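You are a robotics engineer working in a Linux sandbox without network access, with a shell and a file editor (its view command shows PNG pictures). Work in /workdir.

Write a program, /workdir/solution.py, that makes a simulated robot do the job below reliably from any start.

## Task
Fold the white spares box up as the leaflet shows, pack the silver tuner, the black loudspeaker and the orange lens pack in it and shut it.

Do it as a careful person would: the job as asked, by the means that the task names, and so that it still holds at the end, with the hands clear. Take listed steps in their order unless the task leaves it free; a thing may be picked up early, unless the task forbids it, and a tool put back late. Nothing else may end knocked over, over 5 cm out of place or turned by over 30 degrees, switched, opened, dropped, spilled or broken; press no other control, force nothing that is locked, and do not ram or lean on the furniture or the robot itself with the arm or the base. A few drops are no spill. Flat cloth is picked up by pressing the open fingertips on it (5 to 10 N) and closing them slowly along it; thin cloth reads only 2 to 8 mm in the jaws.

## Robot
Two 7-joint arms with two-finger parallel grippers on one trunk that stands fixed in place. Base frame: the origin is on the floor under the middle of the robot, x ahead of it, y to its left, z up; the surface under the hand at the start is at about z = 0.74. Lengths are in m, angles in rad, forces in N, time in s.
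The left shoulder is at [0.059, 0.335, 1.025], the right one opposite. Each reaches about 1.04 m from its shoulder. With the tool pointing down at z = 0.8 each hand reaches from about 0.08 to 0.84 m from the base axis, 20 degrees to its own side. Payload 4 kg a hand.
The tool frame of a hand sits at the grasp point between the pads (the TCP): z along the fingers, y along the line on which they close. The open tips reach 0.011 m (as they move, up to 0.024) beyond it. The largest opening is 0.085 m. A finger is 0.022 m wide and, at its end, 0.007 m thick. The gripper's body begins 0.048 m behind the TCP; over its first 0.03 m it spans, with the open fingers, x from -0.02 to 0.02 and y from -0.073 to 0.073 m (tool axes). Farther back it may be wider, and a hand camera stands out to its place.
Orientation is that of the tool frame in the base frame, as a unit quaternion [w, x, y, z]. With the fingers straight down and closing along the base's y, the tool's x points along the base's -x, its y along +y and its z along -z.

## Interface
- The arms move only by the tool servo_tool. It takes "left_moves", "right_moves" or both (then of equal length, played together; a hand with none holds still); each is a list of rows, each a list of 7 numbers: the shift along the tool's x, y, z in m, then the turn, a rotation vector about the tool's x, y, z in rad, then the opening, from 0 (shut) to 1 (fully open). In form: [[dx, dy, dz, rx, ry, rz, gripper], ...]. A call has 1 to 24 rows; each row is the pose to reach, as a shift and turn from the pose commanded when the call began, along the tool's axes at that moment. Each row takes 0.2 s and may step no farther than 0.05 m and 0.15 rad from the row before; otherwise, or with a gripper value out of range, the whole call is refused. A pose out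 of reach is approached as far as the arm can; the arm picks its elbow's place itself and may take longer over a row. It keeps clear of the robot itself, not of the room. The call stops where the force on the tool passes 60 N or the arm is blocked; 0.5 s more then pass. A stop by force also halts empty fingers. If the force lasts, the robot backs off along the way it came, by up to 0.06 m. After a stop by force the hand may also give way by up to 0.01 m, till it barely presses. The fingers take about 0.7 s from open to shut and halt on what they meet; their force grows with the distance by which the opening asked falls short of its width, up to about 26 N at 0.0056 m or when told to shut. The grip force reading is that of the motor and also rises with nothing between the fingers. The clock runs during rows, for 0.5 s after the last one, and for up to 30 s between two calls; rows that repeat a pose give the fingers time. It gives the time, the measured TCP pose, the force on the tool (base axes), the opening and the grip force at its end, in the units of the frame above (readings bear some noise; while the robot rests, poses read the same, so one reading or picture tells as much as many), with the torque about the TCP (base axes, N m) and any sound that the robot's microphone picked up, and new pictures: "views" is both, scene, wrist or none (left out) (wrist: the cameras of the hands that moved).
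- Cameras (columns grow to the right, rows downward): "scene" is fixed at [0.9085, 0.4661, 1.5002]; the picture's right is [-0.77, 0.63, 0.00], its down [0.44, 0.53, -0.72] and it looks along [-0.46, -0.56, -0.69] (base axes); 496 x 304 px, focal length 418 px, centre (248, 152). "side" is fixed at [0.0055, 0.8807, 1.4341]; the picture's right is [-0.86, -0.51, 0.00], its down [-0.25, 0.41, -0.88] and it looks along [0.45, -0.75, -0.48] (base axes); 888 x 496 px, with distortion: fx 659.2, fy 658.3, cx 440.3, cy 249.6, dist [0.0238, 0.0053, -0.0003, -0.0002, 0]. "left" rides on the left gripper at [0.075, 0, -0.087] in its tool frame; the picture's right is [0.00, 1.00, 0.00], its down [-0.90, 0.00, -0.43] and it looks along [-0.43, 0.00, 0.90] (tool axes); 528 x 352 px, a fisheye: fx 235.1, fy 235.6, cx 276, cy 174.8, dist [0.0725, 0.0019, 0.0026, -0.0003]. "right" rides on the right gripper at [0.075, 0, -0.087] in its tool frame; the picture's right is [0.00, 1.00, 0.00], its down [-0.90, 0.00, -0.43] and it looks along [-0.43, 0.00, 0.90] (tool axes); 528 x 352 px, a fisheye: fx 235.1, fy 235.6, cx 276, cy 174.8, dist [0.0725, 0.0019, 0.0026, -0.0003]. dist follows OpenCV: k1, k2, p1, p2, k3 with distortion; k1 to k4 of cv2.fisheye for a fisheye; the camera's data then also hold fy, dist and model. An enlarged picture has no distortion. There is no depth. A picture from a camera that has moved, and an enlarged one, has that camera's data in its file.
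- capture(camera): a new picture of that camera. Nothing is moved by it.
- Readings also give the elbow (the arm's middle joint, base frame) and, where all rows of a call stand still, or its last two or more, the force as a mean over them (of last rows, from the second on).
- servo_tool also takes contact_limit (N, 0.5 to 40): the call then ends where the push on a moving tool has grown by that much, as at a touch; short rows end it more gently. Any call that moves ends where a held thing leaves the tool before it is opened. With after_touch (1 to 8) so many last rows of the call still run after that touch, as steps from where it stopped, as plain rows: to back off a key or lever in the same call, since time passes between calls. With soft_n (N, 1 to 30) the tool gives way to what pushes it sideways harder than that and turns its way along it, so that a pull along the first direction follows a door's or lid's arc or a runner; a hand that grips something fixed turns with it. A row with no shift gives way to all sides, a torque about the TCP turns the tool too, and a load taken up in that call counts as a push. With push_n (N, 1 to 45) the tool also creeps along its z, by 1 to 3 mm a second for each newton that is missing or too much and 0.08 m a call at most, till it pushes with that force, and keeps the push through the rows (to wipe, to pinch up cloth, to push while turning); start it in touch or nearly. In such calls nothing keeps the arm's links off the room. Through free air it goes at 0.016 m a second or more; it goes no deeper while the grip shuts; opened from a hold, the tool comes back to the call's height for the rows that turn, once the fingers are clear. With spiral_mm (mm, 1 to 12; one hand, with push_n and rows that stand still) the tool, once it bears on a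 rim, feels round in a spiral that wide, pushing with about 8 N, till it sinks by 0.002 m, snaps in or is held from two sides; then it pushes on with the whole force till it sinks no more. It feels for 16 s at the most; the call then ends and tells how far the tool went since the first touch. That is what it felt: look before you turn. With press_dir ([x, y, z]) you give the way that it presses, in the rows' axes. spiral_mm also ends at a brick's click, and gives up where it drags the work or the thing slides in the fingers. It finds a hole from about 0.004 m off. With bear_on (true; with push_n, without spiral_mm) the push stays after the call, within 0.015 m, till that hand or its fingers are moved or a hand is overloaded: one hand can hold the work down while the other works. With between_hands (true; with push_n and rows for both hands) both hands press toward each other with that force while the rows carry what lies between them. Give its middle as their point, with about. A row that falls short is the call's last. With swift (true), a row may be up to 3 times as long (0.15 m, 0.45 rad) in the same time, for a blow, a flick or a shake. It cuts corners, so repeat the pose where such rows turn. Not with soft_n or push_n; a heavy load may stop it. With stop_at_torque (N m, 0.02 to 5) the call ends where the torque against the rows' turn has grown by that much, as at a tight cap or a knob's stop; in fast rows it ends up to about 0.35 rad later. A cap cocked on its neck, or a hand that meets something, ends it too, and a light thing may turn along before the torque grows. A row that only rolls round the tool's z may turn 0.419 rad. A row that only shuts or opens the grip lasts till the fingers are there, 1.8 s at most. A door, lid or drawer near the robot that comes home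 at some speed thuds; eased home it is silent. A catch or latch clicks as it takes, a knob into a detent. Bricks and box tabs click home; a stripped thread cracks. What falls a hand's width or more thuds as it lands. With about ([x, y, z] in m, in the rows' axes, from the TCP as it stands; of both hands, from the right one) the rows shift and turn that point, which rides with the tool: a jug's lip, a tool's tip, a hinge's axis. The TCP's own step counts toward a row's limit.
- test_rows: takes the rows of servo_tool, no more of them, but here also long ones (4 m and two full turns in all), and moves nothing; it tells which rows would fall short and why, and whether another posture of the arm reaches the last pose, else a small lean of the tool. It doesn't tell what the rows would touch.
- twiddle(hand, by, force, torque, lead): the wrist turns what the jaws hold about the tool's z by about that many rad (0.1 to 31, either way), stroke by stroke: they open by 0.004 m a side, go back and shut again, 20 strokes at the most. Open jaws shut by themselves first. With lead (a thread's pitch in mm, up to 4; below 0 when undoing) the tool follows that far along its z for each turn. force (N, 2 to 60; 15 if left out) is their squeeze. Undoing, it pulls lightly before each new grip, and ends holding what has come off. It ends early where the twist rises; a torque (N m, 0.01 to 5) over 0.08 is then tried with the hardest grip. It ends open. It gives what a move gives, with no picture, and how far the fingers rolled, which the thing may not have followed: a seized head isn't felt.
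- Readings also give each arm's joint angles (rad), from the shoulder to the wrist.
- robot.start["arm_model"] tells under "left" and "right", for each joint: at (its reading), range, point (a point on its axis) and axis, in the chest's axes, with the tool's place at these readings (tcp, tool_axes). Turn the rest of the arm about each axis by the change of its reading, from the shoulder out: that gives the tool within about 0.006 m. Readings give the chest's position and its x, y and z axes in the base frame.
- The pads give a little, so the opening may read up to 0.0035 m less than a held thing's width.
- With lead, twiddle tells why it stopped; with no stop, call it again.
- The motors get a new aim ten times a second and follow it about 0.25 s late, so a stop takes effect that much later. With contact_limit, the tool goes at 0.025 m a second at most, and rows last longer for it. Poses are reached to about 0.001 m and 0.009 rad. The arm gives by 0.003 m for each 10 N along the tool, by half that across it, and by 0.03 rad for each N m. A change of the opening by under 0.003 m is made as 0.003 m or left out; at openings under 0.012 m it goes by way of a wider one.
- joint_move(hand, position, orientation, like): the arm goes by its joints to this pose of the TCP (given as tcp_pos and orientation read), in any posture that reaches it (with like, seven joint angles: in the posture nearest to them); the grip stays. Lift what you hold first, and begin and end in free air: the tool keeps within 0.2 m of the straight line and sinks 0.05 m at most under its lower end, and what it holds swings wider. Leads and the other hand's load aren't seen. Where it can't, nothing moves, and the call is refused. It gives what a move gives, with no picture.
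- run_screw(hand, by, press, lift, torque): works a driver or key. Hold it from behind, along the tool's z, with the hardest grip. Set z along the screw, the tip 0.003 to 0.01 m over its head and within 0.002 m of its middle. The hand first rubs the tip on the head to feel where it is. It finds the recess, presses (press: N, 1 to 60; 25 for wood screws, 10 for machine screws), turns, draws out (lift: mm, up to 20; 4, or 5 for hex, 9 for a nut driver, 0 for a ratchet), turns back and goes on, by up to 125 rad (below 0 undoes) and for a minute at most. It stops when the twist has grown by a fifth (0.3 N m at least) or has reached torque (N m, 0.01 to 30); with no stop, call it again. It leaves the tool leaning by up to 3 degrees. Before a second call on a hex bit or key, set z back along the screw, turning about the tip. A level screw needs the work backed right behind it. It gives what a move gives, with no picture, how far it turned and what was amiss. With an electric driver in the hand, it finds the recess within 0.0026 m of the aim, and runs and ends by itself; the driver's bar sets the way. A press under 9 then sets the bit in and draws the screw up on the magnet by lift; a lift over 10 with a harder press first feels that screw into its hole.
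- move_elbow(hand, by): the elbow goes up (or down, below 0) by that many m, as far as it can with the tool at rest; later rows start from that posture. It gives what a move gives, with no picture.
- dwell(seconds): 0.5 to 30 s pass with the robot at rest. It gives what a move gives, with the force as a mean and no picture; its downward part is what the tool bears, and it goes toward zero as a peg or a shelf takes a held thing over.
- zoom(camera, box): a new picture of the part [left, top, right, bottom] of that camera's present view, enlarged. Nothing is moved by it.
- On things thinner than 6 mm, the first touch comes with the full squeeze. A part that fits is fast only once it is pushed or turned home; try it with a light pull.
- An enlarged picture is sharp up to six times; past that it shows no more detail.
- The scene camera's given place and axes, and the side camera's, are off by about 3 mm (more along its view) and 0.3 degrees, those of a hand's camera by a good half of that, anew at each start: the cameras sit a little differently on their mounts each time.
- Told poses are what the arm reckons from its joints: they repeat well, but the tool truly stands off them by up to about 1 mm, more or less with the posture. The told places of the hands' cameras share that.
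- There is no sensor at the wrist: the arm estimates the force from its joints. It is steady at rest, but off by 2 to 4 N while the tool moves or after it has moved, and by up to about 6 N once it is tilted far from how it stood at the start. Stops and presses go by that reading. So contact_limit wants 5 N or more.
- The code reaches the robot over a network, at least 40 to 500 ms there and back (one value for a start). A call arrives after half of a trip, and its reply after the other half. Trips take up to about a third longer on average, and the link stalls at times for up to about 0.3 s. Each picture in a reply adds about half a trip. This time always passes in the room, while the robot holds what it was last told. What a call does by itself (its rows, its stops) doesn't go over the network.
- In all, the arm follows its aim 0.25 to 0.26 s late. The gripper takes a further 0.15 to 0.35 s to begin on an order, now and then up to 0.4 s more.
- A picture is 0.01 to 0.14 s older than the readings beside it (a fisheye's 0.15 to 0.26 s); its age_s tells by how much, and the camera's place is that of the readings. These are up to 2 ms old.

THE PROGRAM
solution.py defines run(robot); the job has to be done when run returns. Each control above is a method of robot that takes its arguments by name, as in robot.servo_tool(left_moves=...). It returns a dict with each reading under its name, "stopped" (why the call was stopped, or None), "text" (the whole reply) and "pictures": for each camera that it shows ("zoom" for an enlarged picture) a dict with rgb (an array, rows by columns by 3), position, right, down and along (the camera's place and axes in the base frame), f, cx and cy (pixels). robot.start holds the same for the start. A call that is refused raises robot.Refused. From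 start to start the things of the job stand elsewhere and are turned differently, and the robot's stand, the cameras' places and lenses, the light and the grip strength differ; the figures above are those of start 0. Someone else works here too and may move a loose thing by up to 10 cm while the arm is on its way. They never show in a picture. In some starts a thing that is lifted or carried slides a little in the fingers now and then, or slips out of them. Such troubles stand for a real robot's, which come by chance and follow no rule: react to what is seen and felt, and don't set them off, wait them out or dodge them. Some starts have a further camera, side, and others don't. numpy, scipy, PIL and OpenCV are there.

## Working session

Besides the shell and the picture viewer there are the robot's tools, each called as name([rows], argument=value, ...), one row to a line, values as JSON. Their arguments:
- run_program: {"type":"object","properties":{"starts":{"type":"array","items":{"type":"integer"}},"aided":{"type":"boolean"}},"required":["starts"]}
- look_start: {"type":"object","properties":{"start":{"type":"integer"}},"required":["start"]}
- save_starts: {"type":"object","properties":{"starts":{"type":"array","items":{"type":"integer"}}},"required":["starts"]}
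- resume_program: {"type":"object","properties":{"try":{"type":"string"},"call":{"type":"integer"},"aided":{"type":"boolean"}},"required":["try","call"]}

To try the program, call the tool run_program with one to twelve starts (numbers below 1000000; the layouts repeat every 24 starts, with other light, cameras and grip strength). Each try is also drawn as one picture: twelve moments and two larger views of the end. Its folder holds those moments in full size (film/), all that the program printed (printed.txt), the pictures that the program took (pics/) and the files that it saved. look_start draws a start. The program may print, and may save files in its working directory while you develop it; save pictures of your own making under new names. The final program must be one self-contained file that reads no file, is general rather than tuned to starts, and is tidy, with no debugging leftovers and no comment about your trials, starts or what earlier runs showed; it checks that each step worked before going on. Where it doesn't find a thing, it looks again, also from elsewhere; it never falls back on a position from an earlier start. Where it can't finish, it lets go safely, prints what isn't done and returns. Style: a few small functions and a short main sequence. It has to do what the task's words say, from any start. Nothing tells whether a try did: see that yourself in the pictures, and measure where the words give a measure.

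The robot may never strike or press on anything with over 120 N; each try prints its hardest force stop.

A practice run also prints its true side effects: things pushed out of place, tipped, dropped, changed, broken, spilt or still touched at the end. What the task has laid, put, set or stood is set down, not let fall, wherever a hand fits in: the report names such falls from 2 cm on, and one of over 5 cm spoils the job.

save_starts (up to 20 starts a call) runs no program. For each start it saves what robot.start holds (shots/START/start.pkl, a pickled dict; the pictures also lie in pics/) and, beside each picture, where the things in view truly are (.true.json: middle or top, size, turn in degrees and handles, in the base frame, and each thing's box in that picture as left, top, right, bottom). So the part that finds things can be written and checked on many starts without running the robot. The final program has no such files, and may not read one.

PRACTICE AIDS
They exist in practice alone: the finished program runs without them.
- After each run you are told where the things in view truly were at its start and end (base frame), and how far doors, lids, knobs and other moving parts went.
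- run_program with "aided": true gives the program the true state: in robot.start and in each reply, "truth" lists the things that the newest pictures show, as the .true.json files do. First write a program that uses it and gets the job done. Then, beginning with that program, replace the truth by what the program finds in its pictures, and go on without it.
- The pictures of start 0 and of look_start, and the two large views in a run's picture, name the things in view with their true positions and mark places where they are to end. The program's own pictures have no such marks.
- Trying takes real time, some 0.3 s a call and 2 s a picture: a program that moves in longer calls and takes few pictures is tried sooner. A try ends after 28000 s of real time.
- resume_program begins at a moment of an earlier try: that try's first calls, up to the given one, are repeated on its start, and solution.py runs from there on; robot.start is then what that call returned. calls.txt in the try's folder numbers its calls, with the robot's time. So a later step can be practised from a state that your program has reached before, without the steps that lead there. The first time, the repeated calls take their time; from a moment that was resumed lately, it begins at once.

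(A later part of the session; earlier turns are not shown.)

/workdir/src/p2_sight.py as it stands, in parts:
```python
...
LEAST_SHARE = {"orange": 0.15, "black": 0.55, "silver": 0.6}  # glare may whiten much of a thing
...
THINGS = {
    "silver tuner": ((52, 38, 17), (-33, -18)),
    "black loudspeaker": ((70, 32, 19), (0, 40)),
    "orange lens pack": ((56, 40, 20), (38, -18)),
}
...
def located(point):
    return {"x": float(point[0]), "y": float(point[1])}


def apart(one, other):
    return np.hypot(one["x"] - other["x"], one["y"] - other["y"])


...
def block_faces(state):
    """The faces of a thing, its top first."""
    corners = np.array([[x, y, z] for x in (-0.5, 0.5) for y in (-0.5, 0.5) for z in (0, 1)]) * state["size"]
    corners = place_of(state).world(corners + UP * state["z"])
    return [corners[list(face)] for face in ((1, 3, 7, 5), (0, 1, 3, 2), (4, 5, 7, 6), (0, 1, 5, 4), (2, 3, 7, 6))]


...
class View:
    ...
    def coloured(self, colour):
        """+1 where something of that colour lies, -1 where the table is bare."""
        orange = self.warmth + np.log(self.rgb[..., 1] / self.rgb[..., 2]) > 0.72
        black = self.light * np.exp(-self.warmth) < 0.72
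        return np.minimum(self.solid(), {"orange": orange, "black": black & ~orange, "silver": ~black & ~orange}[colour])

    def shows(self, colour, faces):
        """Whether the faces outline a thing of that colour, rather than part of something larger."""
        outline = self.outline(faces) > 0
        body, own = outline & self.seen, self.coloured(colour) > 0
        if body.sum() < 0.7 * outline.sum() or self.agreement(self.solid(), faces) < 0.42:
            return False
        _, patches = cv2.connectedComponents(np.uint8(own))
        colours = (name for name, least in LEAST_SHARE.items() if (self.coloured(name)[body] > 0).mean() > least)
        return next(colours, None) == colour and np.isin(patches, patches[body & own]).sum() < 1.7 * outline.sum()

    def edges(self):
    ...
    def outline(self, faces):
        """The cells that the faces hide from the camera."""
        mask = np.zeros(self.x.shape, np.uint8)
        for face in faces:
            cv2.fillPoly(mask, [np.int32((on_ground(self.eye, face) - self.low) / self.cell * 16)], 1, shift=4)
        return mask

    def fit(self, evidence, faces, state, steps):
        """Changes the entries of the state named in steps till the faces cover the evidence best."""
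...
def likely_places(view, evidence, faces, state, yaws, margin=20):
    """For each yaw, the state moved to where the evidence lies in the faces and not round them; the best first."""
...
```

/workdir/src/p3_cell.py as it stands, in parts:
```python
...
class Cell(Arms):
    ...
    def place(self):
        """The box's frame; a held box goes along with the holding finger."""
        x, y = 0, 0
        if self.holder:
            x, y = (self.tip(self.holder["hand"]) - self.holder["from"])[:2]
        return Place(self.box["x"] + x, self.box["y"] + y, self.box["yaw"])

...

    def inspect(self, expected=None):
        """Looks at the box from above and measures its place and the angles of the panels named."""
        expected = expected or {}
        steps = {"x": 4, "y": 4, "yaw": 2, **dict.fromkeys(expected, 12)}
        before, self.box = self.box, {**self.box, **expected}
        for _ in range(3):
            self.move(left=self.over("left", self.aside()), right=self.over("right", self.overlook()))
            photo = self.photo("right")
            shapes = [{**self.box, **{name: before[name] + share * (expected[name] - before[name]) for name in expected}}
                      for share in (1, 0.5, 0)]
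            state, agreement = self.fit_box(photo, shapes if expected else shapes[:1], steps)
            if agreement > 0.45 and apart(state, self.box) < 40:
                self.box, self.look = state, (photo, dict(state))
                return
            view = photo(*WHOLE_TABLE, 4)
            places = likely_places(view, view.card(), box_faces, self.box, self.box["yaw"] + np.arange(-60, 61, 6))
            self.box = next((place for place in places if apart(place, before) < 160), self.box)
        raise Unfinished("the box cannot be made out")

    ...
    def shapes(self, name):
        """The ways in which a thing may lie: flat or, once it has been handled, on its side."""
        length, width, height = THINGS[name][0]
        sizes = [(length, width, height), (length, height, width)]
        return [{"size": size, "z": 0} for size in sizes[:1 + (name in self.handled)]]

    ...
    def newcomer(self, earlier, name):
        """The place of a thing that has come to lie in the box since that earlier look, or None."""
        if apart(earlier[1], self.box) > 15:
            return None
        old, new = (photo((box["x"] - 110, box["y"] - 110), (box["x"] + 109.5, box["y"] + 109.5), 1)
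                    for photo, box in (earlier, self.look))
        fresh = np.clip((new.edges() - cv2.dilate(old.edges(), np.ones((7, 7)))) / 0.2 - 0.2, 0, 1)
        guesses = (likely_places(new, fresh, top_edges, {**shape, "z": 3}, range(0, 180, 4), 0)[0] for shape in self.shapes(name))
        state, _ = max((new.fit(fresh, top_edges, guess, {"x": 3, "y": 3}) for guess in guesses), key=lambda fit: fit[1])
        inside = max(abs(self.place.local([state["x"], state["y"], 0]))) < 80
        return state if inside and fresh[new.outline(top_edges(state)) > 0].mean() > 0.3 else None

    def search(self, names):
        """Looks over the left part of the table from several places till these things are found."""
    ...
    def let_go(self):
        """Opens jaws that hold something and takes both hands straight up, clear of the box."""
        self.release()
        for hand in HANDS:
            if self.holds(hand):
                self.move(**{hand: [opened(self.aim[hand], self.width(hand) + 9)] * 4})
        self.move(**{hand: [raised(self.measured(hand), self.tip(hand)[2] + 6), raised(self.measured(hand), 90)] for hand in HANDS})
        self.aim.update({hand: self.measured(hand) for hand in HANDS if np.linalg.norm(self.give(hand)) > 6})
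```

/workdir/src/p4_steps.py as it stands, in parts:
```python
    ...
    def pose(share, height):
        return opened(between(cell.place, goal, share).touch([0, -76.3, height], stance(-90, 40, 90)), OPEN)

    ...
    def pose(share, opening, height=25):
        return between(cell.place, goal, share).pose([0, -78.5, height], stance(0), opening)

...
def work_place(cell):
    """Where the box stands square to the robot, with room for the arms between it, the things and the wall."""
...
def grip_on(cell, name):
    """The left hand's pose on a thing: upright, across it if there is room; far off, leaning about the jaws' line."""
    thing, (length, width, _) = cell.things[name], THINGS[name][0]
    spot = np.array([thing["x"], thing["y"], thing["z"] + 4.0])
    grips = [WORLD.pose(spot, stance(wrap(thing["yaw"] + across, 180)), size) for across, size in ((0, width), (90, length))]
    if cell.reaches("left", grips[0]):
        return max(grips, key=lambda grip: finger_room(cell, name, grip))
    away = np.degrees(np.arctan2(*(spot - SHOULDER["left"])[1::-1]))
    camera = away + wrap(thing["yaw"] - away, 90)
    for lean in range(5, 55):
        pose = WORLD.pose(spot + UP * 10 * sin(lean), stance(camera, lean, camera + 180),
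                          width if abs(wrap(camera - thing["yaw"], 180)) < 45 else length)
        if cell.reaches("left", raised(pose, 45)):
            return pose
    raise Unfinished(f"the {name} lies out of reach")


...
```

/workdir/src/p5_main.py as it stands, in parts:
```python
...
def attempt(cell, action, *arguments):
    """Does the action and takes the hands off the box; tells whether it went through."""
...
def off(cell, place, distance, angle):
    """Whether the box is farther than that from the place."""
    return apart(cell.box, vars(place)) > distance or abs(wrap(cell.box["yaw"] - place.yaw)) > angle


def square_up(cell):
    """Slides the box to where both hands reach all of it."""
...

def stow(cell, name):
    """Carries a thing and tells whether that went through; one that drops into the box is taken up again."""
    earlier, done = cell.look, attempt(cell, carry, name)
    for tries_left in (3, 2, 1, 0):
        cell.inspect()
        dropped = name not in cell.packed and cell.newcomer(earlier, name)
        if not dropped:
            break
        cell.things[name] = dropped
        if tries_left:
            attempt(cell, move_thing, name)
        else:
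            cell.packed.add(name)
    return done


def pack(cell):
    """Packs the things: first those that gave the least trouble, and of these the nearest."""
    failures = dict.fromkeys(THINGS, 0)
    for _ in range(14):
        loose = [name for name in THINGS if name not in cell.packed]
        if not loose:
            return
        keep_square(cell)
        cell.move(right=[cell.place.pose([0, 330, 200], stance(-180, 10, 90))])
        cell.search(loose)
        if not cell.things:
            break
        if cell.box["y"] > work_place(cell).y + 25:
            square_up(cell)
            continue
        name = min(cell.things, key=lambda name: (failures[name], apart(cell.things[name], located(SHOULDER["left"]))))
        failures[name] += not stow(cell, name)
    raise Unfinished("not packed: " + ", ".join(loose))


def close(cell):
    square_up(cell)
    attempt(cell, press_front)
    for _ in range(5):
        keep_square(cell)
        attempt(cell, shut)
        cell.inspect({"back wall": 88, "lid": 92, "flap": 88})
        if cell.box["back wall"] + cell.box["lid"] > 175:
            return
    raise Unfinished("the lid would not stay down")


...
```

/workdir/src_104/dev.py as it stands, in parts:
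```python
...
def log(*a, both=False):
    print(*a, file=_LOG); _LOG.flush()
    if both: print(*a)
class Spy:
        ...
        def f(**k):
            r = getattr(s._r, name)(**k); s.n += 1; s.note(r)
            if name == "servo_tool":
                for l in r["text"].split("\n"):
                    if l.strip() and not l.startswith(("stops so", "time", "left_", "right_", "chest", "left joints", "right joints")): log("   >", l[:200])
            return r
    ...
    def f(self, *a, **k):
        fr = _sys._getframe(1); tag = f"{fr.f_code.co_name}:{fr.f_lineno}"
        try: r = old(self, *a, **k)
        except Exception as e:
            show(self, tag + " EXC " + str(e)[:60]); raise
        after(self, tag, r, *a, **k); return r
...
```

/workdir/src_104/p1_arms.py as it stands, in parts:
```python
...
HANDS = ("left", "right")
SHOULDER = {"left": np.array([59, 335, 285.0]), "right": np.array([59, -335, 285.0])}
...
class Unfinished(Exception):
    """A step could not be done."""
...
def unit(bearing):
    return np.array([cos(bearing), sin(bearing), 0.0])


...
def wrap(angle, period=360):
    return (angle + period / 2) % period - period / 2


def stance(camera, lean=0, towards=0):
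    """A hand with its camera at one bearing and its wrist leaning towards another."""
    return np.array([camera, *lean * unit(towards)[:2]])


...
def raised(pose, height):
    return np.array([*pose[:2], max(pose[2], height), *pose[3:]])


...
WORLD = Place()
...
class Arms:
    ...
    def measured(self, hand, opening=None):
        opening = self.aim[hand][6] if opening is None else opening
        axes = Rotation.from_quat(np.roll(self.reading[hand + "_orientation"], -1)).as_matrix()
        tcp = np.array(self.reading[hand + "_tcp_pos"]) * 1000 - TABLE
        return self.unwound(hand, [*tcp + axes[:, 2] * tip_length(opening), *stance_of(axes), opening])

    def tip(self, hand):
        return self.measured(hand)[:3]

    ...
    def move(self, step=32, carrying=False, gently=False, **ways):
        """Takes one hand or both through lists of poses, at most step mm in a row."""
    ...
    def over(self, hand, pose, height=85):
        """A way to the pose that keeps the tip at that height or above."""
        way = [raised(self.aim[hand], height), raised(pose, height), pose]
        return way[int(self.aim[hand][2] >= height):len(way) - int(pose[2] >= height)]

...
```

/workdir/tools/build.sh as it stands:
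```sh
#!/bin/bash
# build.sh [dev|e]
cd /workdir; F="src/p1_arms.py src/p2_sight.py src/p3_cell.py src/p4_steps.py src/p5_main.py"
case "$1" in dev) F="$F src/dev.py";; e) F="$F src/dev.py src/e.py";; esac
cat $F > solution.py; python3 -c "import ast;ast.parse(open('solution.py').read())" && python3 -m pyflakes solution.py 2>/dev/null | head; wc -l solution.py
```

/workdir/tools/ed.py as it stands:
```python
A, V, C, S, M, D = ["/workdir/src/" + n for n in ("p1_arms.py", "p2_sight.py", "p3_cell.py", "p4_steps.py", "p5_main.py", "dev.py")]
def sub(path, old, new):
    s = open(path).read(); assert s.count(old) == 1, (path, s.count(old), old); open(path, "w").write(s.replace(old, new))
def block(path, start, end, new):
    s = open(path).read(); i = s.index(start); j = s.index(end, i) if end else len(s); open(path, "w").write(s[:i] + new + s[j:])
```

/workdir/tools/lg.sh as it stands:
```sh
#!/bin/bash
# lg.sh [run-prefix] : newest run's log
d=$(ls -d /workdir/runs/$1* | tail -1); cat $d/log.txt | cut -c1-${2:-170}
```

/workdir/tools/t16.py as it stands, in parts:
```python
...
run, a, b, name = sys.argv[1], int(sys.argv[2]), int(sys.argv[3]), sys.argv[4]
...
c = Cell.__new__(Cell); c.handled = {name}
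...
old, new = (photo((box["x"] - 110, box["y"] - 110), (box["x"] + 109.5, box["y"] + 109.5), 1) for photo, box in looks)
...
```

```bash
cd /workdir; python3 - <<'EOF'
import sys; sys.path.insert(0, "tools")
from ed import *
block(M, "def stow", "def pack", '''def stow(cell, name):
    """Carries a thing and tells whether that went through; one that drops into the box is taken up again."""
    earlier, done = cell.look, attempt(cell, carry, name)
    cell.inspect()
    moved, tries_left = done, 3
    while not moved and (dropped := cell.newcomer(earlier, name)):
        if not tries_left:
            cell.packed.add(name)
            break
        cell.things[name], tries_left = dropped, tries_left - 1
        cell.stand_back()
        moved = attempt(cell, move_thing, name)
        cell.inspect()
    return done


''')
sub(M, '''        cell.move(right=[cell.place.pose([0, 330, 200], stance(-180, 10, 90))])
''', '''        cell.stand_back()
''')
sub(C, '''    def inspect(self''', '''    def stand_back(self):
        """Takes the right hand behind the lid, from where its camera still sees the box."""
        self.move(right=self.over("right", self.place.pose([0, 335, 200], stance(-180, 10, 90))))

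    def inspect(self''')
sub(V, '''        colours = (name for name, least in LEAST_SHARE.items() if (self.coloured(name)[body] > 0).mean() > least)
        return next(colours, None) == colour and np.isin(patches, patches[body & own]).sum() < 1.7 * outline.sum()
''', '''        return self.colour_of(body) == colour and np.isin(patches, patches[body & own]).sum() < 1.7 * outline.sum()
''')
sub(V, '''    def shows(self''', '''    def colour_of(self, cells):
        return next((colour for colour, least in LEAST_SHARE.items() if (self.coloured(colour)[cells] > 0).mean() > least), None)

    def shows(self''')
EOF
cat >> tools/t16.py <<'EOF'
for shape in c.shapes(name):
    g = likely_places(new, fresh, top_edges, {**shape, "z": 3}, range(0, 180, 4), 0)[0]
    s, v = new.fit(fresh, top_edges, g, {"x": 3, "y": 3}); m = new.outline(block_faces(s)[:1]) > 0
    print("  colour", new.colour_of(m), [round(float((new.coloured(n)[m] > 0).mean()), 2) for n in LEAST_SHARE])
print("  card", [round(float((new.coloured(n)[60:160, 60:160] > 0).mean()), 2) for n in LEAST_SHARE])
EOF
for a in "104_start28 65 81 tuner" "104_start28 5 22 speaker" "106_start28 49 65 tuner" "106_start28 32 49 lens" "108_start28 95 111 tuner" "108_start28 95 123 tuner"; do python3 tools/t16.py $a | tail -7 | cut -c1-80; done; python3 --version
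```

```text
true [506. -37. 762.] -167.0 90
(52, 38, 17) 513 -24 4 98 0.51
(52, 17, 38) 512 -33 12 155 0.99
newcomer {'size': (52, 17, 38), 'z': 3, 'x': 511.9362562189055, 'y': -33.4882061
  colour None [0.0, 0.22, 0.42]
  colour silver [0.0, 0.03, 0.8]
  card [0.0, 0.0, 0.53]
true [502.  30. 752.] -4.0 0
(70, 32, 19) 502 27 176 147 0.67
(70, 19, 32) 501 15 176 102 0.51
newcomer {'size': (70, 32, 19), 'z': 3, 'x': 502.15950439146803, 'y': 27.3353125
  colour None [0.0, 0.47, 0.0]
  colour None [0.0, 0.48, 0.0]
  card [0.0, 0.08, 0.49]
true [493.  33. 763.] 178.0 130
(52, 38, 17) 488 60 0 105 0.55
(52, 17, 38) 499 23 176 107 0.68
newcomer {'size': (52, 17, 38), 'z': 3, 'x': 499.32484326018806, 'y': 22.6413564
  colour None [0.0, 0.42, 0.0]
  colour None [0.0, 0.01, 0.01]
  card [0.19, 0.04, 0.31]
true [466.   3. 753.] -1.0 0
(56, 40, 20) 467 0 0 192 0.92
(56, 20, 40) 471 -9 0 168 0.95
newcomer {'size': (56, 40, 20), 'z': 3, 'x': 466.6552197802198, 'y': -0.39409688
  colour orange [0.95, 0.04, 0.0]
  colour orange [0.95, 0.02, 0.0]
  card [0.2, 0.01, 0.15]
true [472.  35. 763.] 178.0 49
(52, 38, 17) 474 23 4 75 0.39
(52, 17, 38) 478 24 176 101 0.64
newcomer {'size': (52, 17, 38), 'z': 3, 'x': 477.6396508728179, 'y': 23.91567356
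  colour orange [0.42, 0.07, 0.0]
  colour None [0.0, 0.03, 0.0]
  card [0.17, 0.03, 0.18]
true [505. 165. 748.] 176.0 0
(52, 38, 17) 475 -3 172 109 0.58
(52, 17, 38) 473 -17 172 83 0.53
newcomer {'size': (52, 38, 17), 'z': 3, 'x': 475.40291640673735, 'y': -2.7421927
  colour orange [0.96, 0.02, 0.01]
  colour orange [0.99, 0.01, 0.0]
  card [0.23, 0.02, 0.05]
Python 3.13.15
```

```bash
cd /workdir; python3 - <<'EOF'
s = open("tools/t16.py").read()
i = s.rindex("for shape in c.shapes(name):")
s = s[:i] + '''
change = abs(np.log(cv2.blur(new.rgb, (3, 3)) / cv2.blur(old.rgb, (3, 3)))).max(axis=2)
for shape in c.shapes(name):
    g = likely_places(new, fresh, top_edges, {**shape, "z": 3}, range(0, 180, 4), 0)[0]
    s, v = new.fit(fresh, top_edges, g, {"x": 3, "y": 3}); m = new.outline(block_faces(s)[:1]) > 0
    print("  change", np.percentile(change[m], [25, 50, 75]).round(2), "all", np.percentile(change, [25, 50, 75]).round(2))
'''
open("tools/t16.py", "w").write(s)
EOF
for a in "104_start28 65 81 tuner" "104_start28 5 22 speaker" "106_start28 49 65 tuner" "106_start28 32 49 lens" "108_start28 95 111 tuner" "108_start28 95 123 tuner"; do python3 tools/t16.py $a | tail -2 | cut -c1-80; echo; done; for r in 105_start45 105_start42 105_start38 105_start39 105_start44 105_start46; do python3 - $r <<'EOF'
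import sys, re, subprocess
r = sys.argv[1]; L = open(f"/workdir/runs/{r}/log.txt").read().split("\n")
last = None; name = None; pend = None
for l in L:
    m = re.match(r"\[(\d+)\] THING (\w+ \w+)", l)
    if m: name = m[2].split()[1]
    if "take_to" in l: pend = name
    m = re.match(r"\[(\d+)\] FIT inspect", l)
    if m:
        if pend == "tuner":
            print(r, last, m[1], subprocess.run(["python3", "/workdir/tools/t16.py", r, last, m[1], pend], capture_output=True, text=True).stdout.split("\n")[-7:-1][0:5:1][:3:1], subprocess.run(["python3", "/workdir/tools/t16.py", r, last, m[1], pend], capture_output=True, text=True).stdout.split("\n")[-3])
        pend = None; last = m[1]
EOF
done
```

```text
  change [0.31 0.76 0.93] all [0.02 0.03 0.09]
  change [0.66 0.86 1.  ] all [0.02 0.03 0.09]

  change [0.69 0.82 0.96] all [0.07 0.09 0.12]
  change [0.83 0.9  1.27] all [0.07 0.09 0.12]

  change [0.22 0.34 0.61] all [0.05 0.07 0.1 ]
  change [0.21 0.3  0.39] all [0.05 0.07 0.1 ]

  change [0.91 1.04 1.22] all [0.09 0.11 0.19]
  change [0.87 1.   1.08] all [0.09 0.11 0.19]

  change [0.17 0.31 0.49] all [0.03 0.05 0.11]
  change [0.2  0.29 0.4 ] all [0.03 0.05 0.11]

  change [0.19 0.33 0.64] all [0.12 0.13 0.15]
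  change [0.17 0.33 1.09] all [0.12 0.13 0.15]

105_start45 190 211 ['true [552.   4. 751.] 0.0 0', '(52, 38, 17) 548 4 0 105 0.55', '(52, 17, 38) 543 -13 0 77 0.48']   change [0.05 0.06 0.11] all [0.06 0.07 0.11]
105_start42 235 256 ['true [588.   3. 751.] -180.0 0', '(52, 38, 17) 595 1 0 134 0.71', '(52, 17, 38) 586 -16 0 99 0.63']   change [0.05 0.08 0.17] all [0.08 0.1  0.14]
105_start38 239 256 ['true [593.   1. 751.] 1.0 0', '(52, 38, 17) 588 0 0 120 0.63', '(52, 17, 38) 579 -16 0 79 0.49']   change [0.   0.02 0.05] all [0.03 0.06 0.08]
105_start39 213 230 ['true [513.  51. 748.] -84.0 0', '(52, 38, 17) 475 -77 0 0 0.0', '(52, 17, 38) 476 -95 0 2 0.01']   change [0.02 0.03 0.05] all [0.01 0.02 0.03]
105_start39 230 248 ['true [548. -88. 751.] -1.0 0', '(52, 38, 17) 542 -89 0 140 0.74', '(52, 17, 38) 539 -106 0 82 0.52']   change [0.04 0.05 0.1 ] all [0.04 0.05 0.1 ]
105_start44 246 267 ['true [592.   2. 751.] -178.0 0', '(52, 38, 17) 600 1 0 146 0.77', '(52, 17, 38) 583 -15 0 106 0.68']   change [0.04 0.07 0.13] all [0.02 0.04 0.09]
105_start46 187 204 ['true [577.   3. 751.] -179.0 0', '(52, 38, 17) 584 2 0 104 0.55', '(52, 17, 38) 575 -15 0 80 0.51']   change [0.01 0.03 0.05] all [0.02 0.05 0.09]
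```

```bash
cd /workdir; python3 - <<'EOF'
s = open("tools/t16.py").read()
i = s.rindex("change = abs")
s = s[:i].replace("- 110", "- 150").replace("109.5", "149.5") + '''
for shape in c.shapes(name):
    g = likely_places(new, fresh, top_edges, {**shape, "z": 3}, range(0, 180, 4), 0)[0]
    s, v = new.fit(fresh, top_edges, g, {"x": 3, "y": 3}); m = new.outline(block_faces(s)[:1]) > 0
    print("  colour", round(v), new.colour_of(m), [round(float((new.coloured(n)[m] > 0).mean()), 2) for n in LEAST_SHARE])
'''
open("tools/t16.py", "w").write(s)
EOF
for a in "104_start28 65 81 tuner" "104_start28 5 22 speaker" "106_start28 49 65 tuner" "106_start28 32 49 lens" "108_start28 95 111 tuner" "108_start28 95 123 tuner" "105_start45 190 211 tuner" "105_start45 211 232 lens" "105_start45 246 263 speaker" "105_start42 235 256 tuner" "105_start44 246 267 tuner" "105_start46 187 204 tuner" "105_start38 239 256 tuner"; do echo $a $(python3 tools/t16.py $a | tail -2 | cut -c1-80); done
```

```text
104_start28 65 81 tuner colour 98 silver [0.11, 0.17, 0.72] colour 155 silver [0.01, 0.05, 0.93]
104_start28 5 22 speaker colour 147 black [0.03, 0.94, 0.03] colour 102 black [0.07, 0.85, 0.08]
106_start28 49 65 tuner colour 105 black [0.07, 0.88, 0.05] colour 107 silver [0.01, 0.23, 0.76]
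106_start28 32 49 lens colour 192 orange [0.99, 0.01, 0.0] colour 168 orange [0.98, 0.0, 0.02]
108_start28 95 111 tuner colour 75 orange [0.5, 0.38, 0.12] colour 101 black [0.04, 0.68, 0.27]
108_start28 95 123 tuner colour 109 orange [1.0, 0.0, 0.0] colour 83 orange [1.0, 0.0, 0.0]
105_start45 190 211 tuner colour 105 silver [0.0, 0.0, 1.0] colour 77 silver [0.0, 0.0, 1.0]
105_start45 211 232 lens colour 122 orange [0.79, 0.0, 0.21] colour 128 orange [0.76, 0.0, 0.23]
105_start45 246 263 speaker colour 217 black [0.0, 0.9, 0.1] colour 108 black [0.0, 0.88, 0.12]
105_start42 235 256 tuner colour 134 silver [0.0, 0.0, 1.0] colour 99 silver [0.0, 0.02, 0.98]
105_start44 246 267 tuner colour 146 silver [0.0, 0.0, 1.0] colour 106 silver [0.0, 0.05, 0.95]
105_start46 187 204 tuner colour 104 silver [0.0, 0.0, 1.0] colour 80 silver [0.0, 0.0, 1.0]
105_start38 239 256 tuner colour 120 silver [0.0, 0.0, 1.0] colour 79 silver [0.0, 0.0, 1.0]
```

```bash
cd /workdir; python3 - <<'EOF'
import sys; sys.path.insert(0, "tools")
from ed import *
sub(V, '''        return self.colour_of(body) == colour and np.isin(patches, patches[body & own]).sum() < 1.7 * outline.sum()
''', '''        colours = (name for name, least in LEAST_SHARE.items() if (self.coloured(name)[body] > 0).mean() > least)
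        return next(colours, None) == colour and np.isin(patches, patches[body & own]).sum() < 1.7 * outline.sum()
''')
block(V, "    def colour_of", "    def shows", "")
block(M, "def stow", "def close", '''def retrieve(cell, name, earlier):
    """Takes up a thing that has dropped into the box since that earlier look; one that won't come stays there."""
    for tries_left in (3, 2, 1, 0):
        cell.inspect()
        dropped = cell.newcomer(earlier, name)
        if not dropped:
            return
        cell.things[name] = dropped
        cell.stand_back()
        if tries_left and attempt(cell, move_thing, name):
            return
    cell.packed.add(name)


def pack(cell):
    """Packs the things: first those that gave the least trouble, and of these the nearest."""
    failures, name, earlier = dict.fromkeys(THINGS, 0), None, None
    for _ in range(16):
        loose = [name for name in THINGS if name not in cell.packed]
        if not loose:
            return
        cell.stand_back()
        cell.search(loose)
        if name in loose and name not in cell.things:
            retrieve(cell, name, earlier)
            name = None
        elif not cell.things:
            break
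        elif off(cell, cell.home, 45, 12) or cell.box["y"] > work_place(cell).y + 25:
            square_up(cell)
        else:
            name = min(cell.things, key=lambda name: (failures[name], apart(cell.things[name], located(SHOULDER["left"]))))
            earlier = cell.look
            failures[name] += not attempt(cell, carry, name)
        cell.inspect()
    raise Unfinished("not packed: " + ", ".join(loose))


''')
sub(C, '''        self.move(**{hand: [raised(self.measured(hand), self.tip(hand)[2] + 6), raised(self.measured(hand), 90)] for hand in HANDS})
''', '''        with contextlib.suppress(Trouble):
            self.move(**{hand: [raised(self.measured(hand), z) for z in (self.tip(hand)[2] + 6, 90)] for hand in HANDS})
''')
EOF
sh tools/build.sh e
```

```text
1333 solution.py
```

resume_program(try="100_start28", call=180, aided=true)

```text
start 28: the program crashed; ended at 835 s after 172 calls; force stops 0; side effects: silver tuner was let fall 4 cm into its place; picture: runs/109_start28/film.png
truly, at the start (base frame, m): white spares box middle [0.526, -0.114, 0.741], turned 152.0 degrees; silver tuner middle [0.684, 0.224, 0.748], turned -95.0 degrees; white spares box inside top [0.525, -0.116, 0.743], turned 152.0 degrees; black loudspeaker middle [0.485, 0.15, 0.749], turned -88.0 degrees; orange lens pack middle [0.567, 0.155, 0.75], turned -45.0 degrees; white spares box back wall middle [0.475, -0.208, 0.741], turned to -0.0 degrees (shut 90.0, open 0.0); white spares box left side middle [0.624, -0.167, 0.741], turned to 0.0 degrees (shut 90.0, open 0.0); white spares box left back ear middle [0.573, -0.26, 0.741], turned to 0.0 degrees (shut 90.0, open 0.0); white spares box right side middle [0.428, -0.062, 0.741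], turned to 0.0 degrees (shut 90.0, open 0.0); white spares box front wall middle [0.576, -0.021, 0.741], turned to -0.0 degrees (shut 90.0, open 0.0); white spares box right back ear middle [0.378, -0.155, 0.741], turned to 0.0 degrees (shut 90.0, open 0.0); white spares box wall top middle [0.59, 0.004, 0.741], turned to -0.0 degrees (shut 90.0, open 0.0); white spares box left front ear middle [0.675, -0.072, 0.741], turned to -0.0 degrees (shut 90.0, open 0.0); black panel frame middle [0.466, 0.415, 0.744], turned -90.0 degrees; white spares box lid middle [0.428, -0.297, 0.741], turned to 0.0 degrees (shut 90.0, open 0.0); white spares box right front ear middle [0.479, 0.033, 0.741], turned to -0.0 degrees (shut 90.0, open 0.0)
truly, at the end (base frame, m): white spares box middle [0.502, -0.012, 0.741], turned 180.0 degrees; silver tuner middle [0.492, 0.049, 0.762], turned 176.0 degrees; white spares box inside top [0.502, -0.014, 0.743], turned 180.0 degrees; black loudspeaker middle [0.454, 0.021, 0.772], turned 3.0 degrees; orange lens pack middle [0.462, 0.004, 0.753], turned -2.0 degrees; white spares box lid flap middle [0.502, -0.283, 0.844], turned to 51.6 degrees (shut 90.0, open 0.0); white spares box lid middle [0.502, -0.208, 0.793], turned to -1.0 degrees (shut 90.0, open 0.0); white spares box right lid wing middle [0.423, -0.203, 0.812], turned to 100.2 degrees (shut 90.0, open 0.0); white spares box left lid wing middle [0.58, -0.204, 0.812], turned to 100.8 degrees (shut 90.0, open 0.0); white spares box wall top middle [0.502, 0.066, 0.791], turned to 89.9 degrees (shut 90.0, open 0.0); white spares box front wall middle [0.502, 0.07, 0.766], turned to 89.4 degrees (shut 90.0, open 0.0); white spares box inner wall middle [0.502, 0.063, 0.766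], turned to 89.2 degrees (shut 90.0, open 0.0); white spares box left front ear middle [0.56, 0.066, 0.766], turned to 89.6 degrees (shut 90.0, open 0.0); white spares box right side middle [0.416, -0.012, 0.766], turned to 89.9 degrees (shut 90.0, open 0.0); white spares box left side middle [0.589, -0.012, 0.766], turned to 89.9 degrees (shut 90.0, open 0.0); white spares box back wall middle [0.502, -0.116, 0.752], turned to 25.0 degrees (shut 90.0, open 0.0)
truly, parts that move: white spares box back wall turns from 90 (shut) to 0 (open) degrees: -0 at the start, -0 to 25 on the way, 25 at the end; white spares box left side turns from 90 (shut) to 0 (open) degrees: 0 at the start, 0 to 89.9 on the way, 89.9 at the end; white spares box left back ear turns from 90 (shut) to 0 (open) degrees: 0 at the start, 0 to 89 on the way, 88.8 at the end; white spares box right side turns from 90 (shut) to 0 (open) degrees: 0 at the start, 0 to 89.9 on the way, 89.9 at the end; white spares box front wall turns from 90 (shut) to 0 (open) degrees: -0 at the start, -0 to 90.4 on the way, 89.4 at the end; white spares box right back ear turns from 90 (shut) to 0 (open) degrees: 0 at the start, 0 to 86.6 on the way, 86.4 at the end; white spares box wall top turns from 90 (shut) to 0 (open) degrees: -0 at the start, -0 to 90.4 on the way, 89.9 at the end; white spares box left front ear turns from 90 (shut) to 0 (open) degrees: -0 at the start, -0 to 89.6 on the way, 89.6 at the end
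carry: test drop
carry: test drop
move_thing: the thing has slipped
move_thing: a finger came down on something
move_thing: a finger came down on something
carry: test drop
Traceback (most recent call last):
  File "solution.py", line 1333, in run
    cell.end = -760; cell.inspect(); pack(cell); close(cell)
                                     ~~~~^^^^^^
  File "solution.py", line 1184, in pack
    raise Unfinished("not packed: " + ", ".join(loose))
<run_path>.Unfinished: not packed: black loudspeaker
```

```bash
cd /workdir; sh tools/lg.sh 109 150 | sed -E 's/R\[[^ ]* ?//' | grep -E "NEWCOMER|grasp|take_to|EXC" | tail -32; python3 - <<'EOF'
import cv2, glob
fs = sorted(glob.glob("/workdir/runs/109_start28/fit*.png")); print([f[-7:-4] for f in fs])
EOF
```

```text
[56] 539s grasp:981: L[-65,-171,60]F[1,1,-1]w68 box[0,3,1]y0t0 
[57] 542s grasp:982: L[-65,-171,4]F[2,1,-1]w68 box[0,3,1]y0t0 
[58] 544s grasp:989: L[-65,-171,5]F[1,0,1]w40g25 box[0,3,1]y0t0 
[59] 548s take_to:998: L[38,-18,70]F[1,0,-2]w40g26 box[0,3,1]y0t0 
[61] 552s take_to:1000: L[39,-18,8]F[1,0,5]w40g25 box[0,3,1]y0t0 
[73] 579s grasp:981: L[-181,-240,60]F[0,-1,-2]w66 box[0,3,1]y0t0 
[74] 582s grasp:982: L[-181,-240,4]F[1,1,1]w66 box[0,3,1]y0t0 
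[75] 584s grasp:989: L[-181,-240,4]F[1,2,-1]w38g26 box[0,3,1]y0t0 
[76] 588s take_to:1326: L[10,-71,70]F[1,0,-1]w38g26 box[0,3,1]y0t0 
[77] 590s take_to:1326: L[10,-71,70]F[1,0,0]w60 box[0,3,1]y0t0 
[78] 592s take_to:1326: L[11,-72,70]F[0,1,-1]w7 box[0,3,1]y0t0 
NEWCOMER silver tuner [ 17. -74.   0.] 0 true [ 11. -48.  23.] 178.0 132
[98] 646s grasp:981: L[17,-74,60]F[1,-1,1]w66 box[0,3,1]y0t0 
[99] 650s grasp:982: L[17,-73,22]F[0,-1,1]w66 box[1,-11,1]y0t0 
[100] 651s grasp:988: L[18,-75,24]F[0,0,0]w66 box[1,-11,1]y0t0 
[101] 653s grasp:989: L[17,-74,25]F[0,-2,1]w46g25 box[1,-14,1]y0t0 IW=91 
[102] 656s take_to:998: L[-33,-19,90]F[0,-1,-2]w6 box[0,-1,1]y0t0 
[104] 661s take_to:1000: L[-32,-20,4]F[1,-1,-1]w6 box[0,-1,1]y0t0 
NEWCOMER silver tuner [  5. -60.   0.] 176 true [ 11. -57.  22.] 176.0 90
[110] 680s grasp:981: L[6,-61,59]F[1,0,0]w85 box[0,2,1]y0t0 
[111] 682s grasp:982: L[5,-61,52]F[1,0,2]w85 box[0,2,1]y0t0 
NEWCOMER silver tuner [  5. -60.   0.] 176 true [ 12. -58.  22.] 176.0 90
[118] 704s grasp:981: L[6,-60,60]F[0,0,0]w85 box[0,2,1]y0t0 
[119] 706s grasp:982: L[5,-60,51]F[0,-1,0]w85 box[0,1,1]y0t0 
NEWCOMER silver tuner [  4. -59.   0.] 176 true [ 10. -57.  22.] 176.0 90
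[134] 742s grasp:981: L[50,-159,59]F[0,0,1]w60 box[0,1,1]y0t0 
[135] 745s grasp:982: L[50,-159,3]F[-2,-1,2]w60 box[0,1,1]y0t0 
[136] 747s grasp:989: L[50,-159,4]F[-1,0,0]w32g26 box[0,1,1]y0t0 
[137] 749s take_to:1326: L[30,-69,69]F[-1,-2,0]w32g26 box[0,1,1]y0t0 
[138] 750s take_to:1326: L[30,-70,69]F[0,-1,-1]w60 box[1,1,1]y0t0 
[139] 752s take_to:1326: L[30,-70,70]F[-1,0,-1]w5 box[1,1,1]y0t0 
NEWCOMER black loudspeaker None None true [ 48. -31.  32.] 3.0 0
['005', '012', '022', '037', '043', '048', '054', '060', '065', '071', '081', '096', '103', '107', '115', '123', '126', '132', '142', '157', '159']
```

```bash
cd /workdir; sed -i 's/- 150/- 110/g; s/149.5/109.5/g' tools/t16.py; python3 tools/t16.py 109_start28 126 157 speaker
```

```text
126 inspect 0.67 503 -11 180
157 inspect 0.67 502 -10 180
true [454.  21. 772.] 3.0 0
(70, 32, 19) 448 33 8 64 0.29
(70, 19, 32) 459 13 4 53 0.26
newcomer NoneTraceback (most recent call last):
  File "/workdir/tools/t16.py", line 32, in <module>
    print("  colour", round(v), new.colour_of(m), [round(float((new.coloured(n)[m] > 0).mean()), 2) for n in LEAST_SHARE])
                                ^^^^^^^^^^^^^
AttributeError: 'View' object has no attribute 'colour_of'. Did you mean: 'coloured'?
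```

View /workdir/view/a.png

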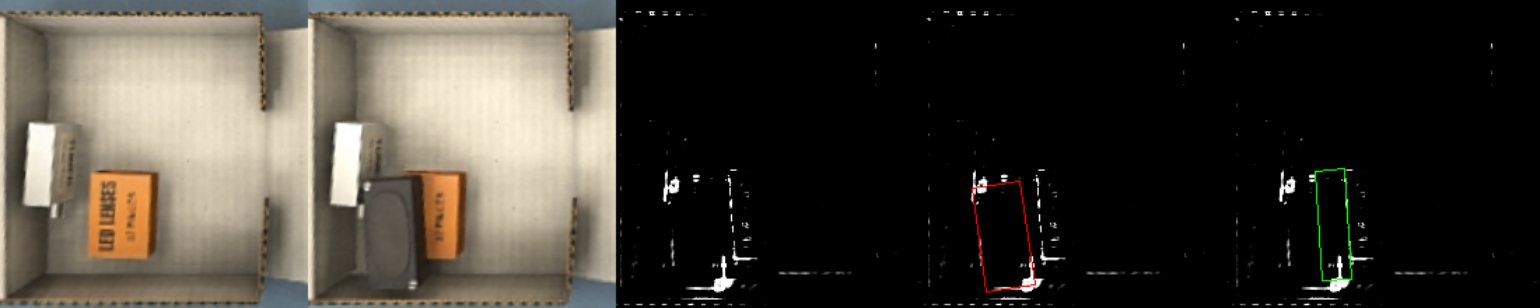

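```bash
cd /workdir; python3 - <<'EOF'
import sys; sys.path.insert(0, "tools")
from ed import *
sub(C, ".mean() > 0.3 else None", ".mean() > 0.15 else None")
sub(S, '''    grips = [WORLD.pose(spot, stance(wrap(thing["yaw"] + across, 180)), size) for across, size in ((0, width), (90, length))]
''', '''    grips = [WORLD.pose(spot + unit(thing["yaw"] + 90) * aside, stance(wrap(thing["yaw"] + across, 180)), size)
             for across, size, aside in ((0, width, 0), (90, length, 0), (90, length, 8), (90, length, -8))]
''')
s = open("tools/t16.py").read(); open("tools/t16.py", "w").write(s[:s.rindex("for shape in c.shapes(name):")])
EOF
sh tools/build.sh e
```

```text
1334 solution.py
```

resume_program(try="100_start28", call=180, aided=true)

```text
start 28: the program crashed; ended at 1142 s after 294 calls; force stops 0; side effects: none; picture: runs/110_start28/film.png
truly, at the start (base frame, m): white spares box middle [0.526, -0.114, 0.741], turned 152.0 degrees; silver tuner middle [0.684, 0.224, 0.748], turned -95.0 degrees; white spares box inside top [0.525, -0.116, 0.743], turned 152.0 degrees; black loudspeaker middle [0.485, 0.15, 0.749], turned -88.0 degrees; orange lens pack middle [0.567, 0.155, 0.75], turned -45.0 degrees; white spares box back wall middle [0.475, -0.208, 0.741], turned to -0.0 degrees (shut 90.0, open 0.0); white spares box left side middle [0.624, -0.167, 0.741], turned to 0.0 degrees (shut 90.0, open 0.0); white spares box left back ear middle [0.573, -0.26, 0.741], turned to 0.0 degrees (shut 90.0, open 0.0); white spares box right side middle [0.428, -0.062, 0.741], turned to 0.0 degrees (shut 90.0, open 0.0); white spares box front wall middle [0.576, -0.021, 0.741], turned to -0.0 degrees (shut 90.0, open 0.0);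 white spares box right back ear middle [0.378, -0.155, 0.741], turned to 0.0 degrees (shut 90.0, open 0.0); white spares box wall top middle [0.59, 0.004, 0.741], turned to -0.0 degrees (shut 90.0, open 0.0); white spares box left front ear middle [0.675, -0.072, 0.741], turned to -0.0 degrees (shut 90.0, open 0.0); black panel frame middle [0.466, 0.415, 0.744], turned -90.0 degrees; white spares box lid middle [0.428, -0.297, 0.741], turned to 0.0 degrees (shut 90.0, open 0.0); white spares box right front ear middle [0.479, 0.033, 0.741], turned to -0.0 degrees (shut 90.0, open 0.0)
truly, at the end (base frame, m): white spares box middle [0.503, -0.007, 0.741], turned -180.0 degrees; silver tuner middle [0.533, 0.014, 0.751], turned -179.0 degrees; white spares box inside top [0.503, -0.009, 0.743], turned -180.0 degrees; black loudspeaker middle [0.504, -0.045, 0.752], turned 1.0 degrees; orange lens pack middle [0.471, 0.005, 0.753], turned -6.0 degrees; white spares box right back ear middle [0.444, -0.086, 0.766], turned to 89.4 degrees (shut 90.0, open 0.0); white spares box back wall middle [0.503, -0.09, 0.766], turned to 87.6 degrees (shut 90.0, open 0.0); black panel frame middle [0.466, 0.415, 0.744], turned -90.0 degrees; white spares box lid middle [0.503, -0.014, 0.789], turned to 93.8 degrees (shut 90.0, open 0.0); white spares box wall top middle [0.502, 0.072, 0.79], turned to 92.2 degrees (shut 90.0, open 0.0); white spares box left back ear middle [0.562, -0.085, 0.766], turned to 89.4 degrees (shut 90.0, open 0.0); white spares box right lid wing middle [0.424, -0.012, 0.77], turned to 100.0 degrees (shut 90.0, open 0.0); white spares box front wall middle [0.502, 0.075, 0.766], turned to 89.5 degrees (shut 90.0, open 0.0); small diffuser middle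 [0.646, 0.405, 0.761], turned -90.0 degrees; white spares box right side middle [0.416, -0.008, 0.766], turned to 89.9 degrees (shut 90.0, open 0.0); white spares box inner wall middle [0.502, 0.068, 0.766], turned to 87.8 degrees (shut 90.0, open 0.0)
truly, parts that move: white spares box back wall turns from 90 (shut) to 0 (open) degrees: -0 at the start, -0 to 90.5 on the way, 87.6 at the end; white spares box left side turns from 90 (shut) to 0 (open) degrees: 0 at the start, 0 to 89.9 on the way, 89.9 at the end; white spares box left back ear turns from 90 (shut) to 0 (open) degrees: 0 at the start, 0 to 90.1 on the way, 89.4 at the end; white spares box right side turns from 90 (shut) to 0 (open) degrees: 0 at the start, 0 to 89.9 on the way, 89.9 at the end; white spares box front wall turns from 90 (shut) to 0 (open) degrees: -0 at the start, -0 to 90.6 on the way, 89.5 at the end; white spares box right back ear turns from 90 (shut) to 0 (open) degrees: 0 at the start, 0 to 90.1 on the way, 89.4 at the end; white spares box wall top turns from 90 (shut) to 0 (open) degrees: -0 at the start, -0 to 92.6 on the way, 92.2 at the end; white spares box left front ear turns from 90 (shut) to 0 (open) degrees: -0 at the start, -0 to 89.6 on the way, 89.6 at the end
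carry: test drop
carry: test drop
carry: test drop
carry: nothing is in the jaws
Traceback (most recent call last):
  File "solution.py", line 1334, in run
    cell.end = -760; cell.inspect(); pack(cell); close(cell)
                                                 ~~~~~^^^^^^
  File "solution.py", line 1197, in close
    raise Unfinished("the lid would not stay down")
<run_path>.Unfinished: the lid would not stay down
```

```bash
cd /workdir; sh tools/lg.sh 110 150 | grep -E "FIT inspect.* L |FIT inspect" | tail -8; ls runs/110_start28/fit*.png | tail -3; cp $(ls runs/110_start28/fit*.png | tail -1) view/a.png
```

```text
[171] FIT inspect:553 q0.69 at 502.9,-12.5,180.1 err -0.0,3.2,-0.0 
[184] FIT inspect:553 q0.68 at 502.6,-13.0,180.1 err -0.3,2.7,-0.0 
[201] FIT inspect:553 q0.68 at 503.4,-12.8,180.1 err 0.5,2.5,0.1 
[223] FIT inspect:553 q0.69 at 503.4,-5.5,180.1 err 0.4,3.8,0.1 BW 82(88) L 92(94) F 88(86) 
[241] FIT inspect:553 q0.67 at 503.1,-5.5,180.6 err 0.5,3.4,0.3 BW 86(88) L 89(94) F 88 
[259] FIT inspect:553 q0.69 at 503.4,-5.8,180.6 err 0.8,2.6,0.2 BW 88(88) L 86(93) F 88 
[276] FIT inspect:553 q0.68 at 503.1,-5.8,180.4 err 0.5,2.6,0.1 BW 88(88) L 86(93) F 88 
[294] FIT inspect:553 q0.68 at 503.6,-5.0,179.9 err 1.0,2.1,-0.5 BW 88(88) L 86(94) F 88 
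runs/110_start28/fit276.png
runs/110_start28/fit279.png
runs/110_start28/fit294.png
```

View /workdir/view/a.png

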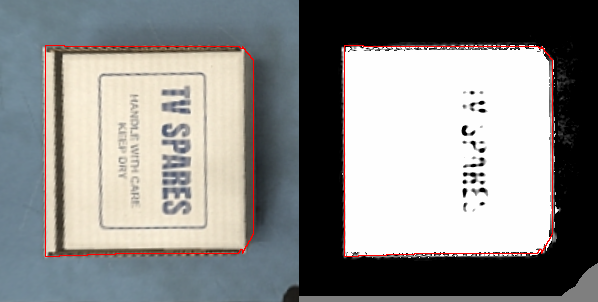

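```bash
cd /workdir; for d in runs/09[0-9]_* runs/1[01][0-9]_*; do [ -f $d/log.txt ] || continue; grep -E "FIT inspect.* L " $d/log.txt | sed -E "s/.* err ([-0-9.,]+) /$(basename $d) \1 /"; done; sh tools/lg.sh 105_start39 170 | tail -24 | cut -c1-150
```

```text
090_start16 0.4,1.1,-0.3 L 91(92) BW 86(87) F 88(88) 
090_start17 0.6,-0.7,-0.3 L 79(81) BW 88(86) F 88(92) 
090_start17 0.3,2.4,0.2 L 91(92) BW 86(87) F 88(87) 
090_start19 -0.4,0.4,-0.9 L 91(94) BW 86(88) F 88(86) 
092_start10 1.2,1.1,0.3 L 18(-1) BW 9(24) F 43(54) 
092_start10 1.6,-0.7,0.4 L 8(-1) BW 15(24) F 56(54) 
092_start10 0.3,0.9,0.7 L 20(-1) BW 8(24) F 42(54) 
092_start10 1.1,-0.1,0.8 L 16(-1) BW 9(24) F 48(54) 
095_start10 0.4,0.0,0.1 L 91 BW 86(88) F 88(85) 
095_start23 -1.6,3.4,0.6 L 82 BW 91(88) F 88 
095_start23 -1.6,4.4,0.1 L 82(94) BW 91(88) F 88 
095_start23 -0.6,3.6,1.2 L 82(94) BW 91(88) F 88 
095_start23 -1.6,2.9,0.4 L 82(94) BW 92(88) F 88 
095_start23 -1.6,0.9,0.4 L 82(94) BW 92(88) F 88 
095_start5 -0.4,0.6,0.2 L 91 BW 100(88) F 88(86) 
097_start26 0.8,0.4,0.1 BW 112(88) L 92(94) F 88(85) 
097_start27 1.5,1.7,-0.2 BW 86(88) L 92(94) F 88 
097_start30 0.3,1.8,-0.1 BW 87(88) L 92(94) F 88 
100_start28 0.4,2.1,0.0 BW 83(88) L 93(94) F 88(85) 
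100_start31 0.2,1.3,0.4 BW 88(88) L 92(93) F 88(87) 
100_start32 1.2,1.6,0.2 BW 85(88) L 89(94) F 88 
100_start32 0.3,0.6,0.2 BW 85(88) L 90(94) F 88 
100_start33 -0.3,2.1,0.1 BW 100(88) L 92(94) F 88(85) 
100_start35 2.4,1.6,0.0 BW 85(88) L 95 F 88(85) 
100_start37 0.5,0.9,0.0 BW 88(88) L 92(94) F 88(86) 
105_start38 0.8,-0.1,-0.1 BW 100(89) L 92 F 88(87) 
105_start39 1.2,-0.1,0.0 BW 86(87) L 89(91) F 88(88) 
105_start39 1.1,-0.0,0.1 BW 87(88) L 90(94) F 88 
105_start42 1.0,0.3,0.0 BW 100(88) L 92(95) F 88(85) 
105_start44 0.9,-0.6,0.9 BW 85(88) L 92(94) F 88(85) 
105_start45 0.2,1.1,0.1 BW 86(88) L 92(94) F 88 
105_start46 0.9,0.8,-0.2 BW 85(88) L 92(95) F 88(85) 
106_start28 0.2,3.5,0.2 BW 86(88) L 92(94) F 88(85) 
110_start28 0.4,3.8,0.1 BW 82(88) L 92(94) F 88(86) 
110_start28 0.5,3.4,0.3 BW 86(88) L 89(94) F 88 
110_start28 0.8,2.6,0.2 BW 88(88) L 86(93) F 88 
110_start28 0.5,2.6,0.1 BW 88(88) L 86(93) F 88 
110_start28 1.0,2.1,-0.5 BW 88(88) L 86(94) F 88 
[273] 575s seek:227: L[0,-81,52]F[2,-4,1]w0 R[-1,27,61]F[-4,5,8]w0 box[1,-2,1]y0t0 
[274] 576s seek:227: L[0,-81,52]F[2,-5,1]w0 R[-1,27,61]F[-5,5,7]w0 box[1,-3,1]y0t0 
[275] 578s shut:1051: L[1,-61,83]F[1,-1,2]w0 R[4,22,58]F[-2,4,-2]w0 box[5,-6,1]y0t0 BW=88 L=86 F=92 WT=88 
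   > stopped in row 5 (left hand): the force on the tool changed by as much as was asked; the commanded pose now lies on the row's line, as far along 
[276] 580s shut:1052: L[0,-61,57]F[2,1,5]w0 R[4,22,58]F[-2,3,-2]w0 box[5,-6,1]y0t0 L=91 FW=93 F=88 
[277] 581s let_go:667: L[0,-61,90]F[2,0,1]w0 R[4,22,90]F[-1,1,-4]w0 box[5,-6,1]y0t0 
[279] 589s inspect:540: L[1,-270,150]F[1,0,0]w0 R[46,150,200]F[0,-1,-2]w0 box[5,-6,1]y0t0 
[280] FIT inspect:544 q0.64 at 501.2,-71.8,180.0 err 1.2,-0.1,0.0 BW 86(87) L 89(91) F 88(88) 
[282] 598s shut:1039: L[-1,-122,65]F[1,-1,1]w0 R[42,156,200]F[0,-1,-3]w0 box[1,0,1]y0t0 
[283] FIT confirm:555 q0.63 at 501.2,-72.2,180.0 err 0.9,-0.6,-0.3 
[284] 602s shut:1041: L[0,-118,20]F[2,-1,1]w0 R[0,335,45]F[-1,2,-2]w0 box[1,0,1]y0t0 
[285] 603s shut:1042: L[0,-94,20]F[3,-1,2]w0 R[0,271,56]F[-4,5,-5]w0 ELBOW-615 box[1,0,1]y0t0 
[286] 606s shut:1043: L[0,-94,20]F[3,-1,2]w0 R[0,126,80]F[-4,5,-4]w0 box[1,0,1]y0t0 
[287] 610s shut:1044: L[0,-94,20]F[3,0,2]w0 R[0,30,71]F[-2,2,-2]w0 box[1,0,1]y0t0 
[288] 611s seek:227: L[0,-94,20]F[3,0,2]w0 R[0,28,69]F[-2,3,-1]w0 box[1,0,1]y0t0 
[289] 613s shut:1047: L[0,-135,53]F[2,1,0]w0 R[0,28,69]F[-1,2,-3]w0 box[1,0,1]y0t0 
[290] 615s shut:1048: L[0,-78,53]F[1,-2,0]w0 R[0,28,69]F[-1,2,-3]w0 box[1,0,1]y0t0 
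[291] 617s shut:1049: L[0,-78,54]F[1,-1,0]w0 R[0,26,59]F[-3,2,-2]w0 box[1,0,1]y0t0 
[292] 618s seek:227: L[0,-78,54]F[1,-1,0]w0 R[0,26,62]F[-3,0,-3]w0 box[1,0,1]y0t0 
[293] 620s shut:1051: L[0,-60,82]F[1,1,0]w0 R[0,26,62]F[-1,-1,-2]w0 box[1,0,1]y0t0 
[294] 622s shut:1052: L[0,-61,47]F[2,0,1]w0 R[0,26,62]F[-1,-1,-3]w0 box[1,0,1]y0t0 L=94 F=85 
[295] 623s let_go:667: L[0,-61,90]F[1,-1,-1]w0 R[0,26,90]F[-1,1,-4]w0 box[1,0,1]y0t0 
[297] 631s inspect:540: L[0,-270,150]F[2,0,0]w0 R[42,150,200]F[0,1,-3]w0 box[1,0,1]y0t0 NS=90 
[298] FIT inspect:544 q0.66 at 501.2,-71.8,180.1 err 1.1,-0.0,0.1 BW 87(88) L 90(94) F 88 
```

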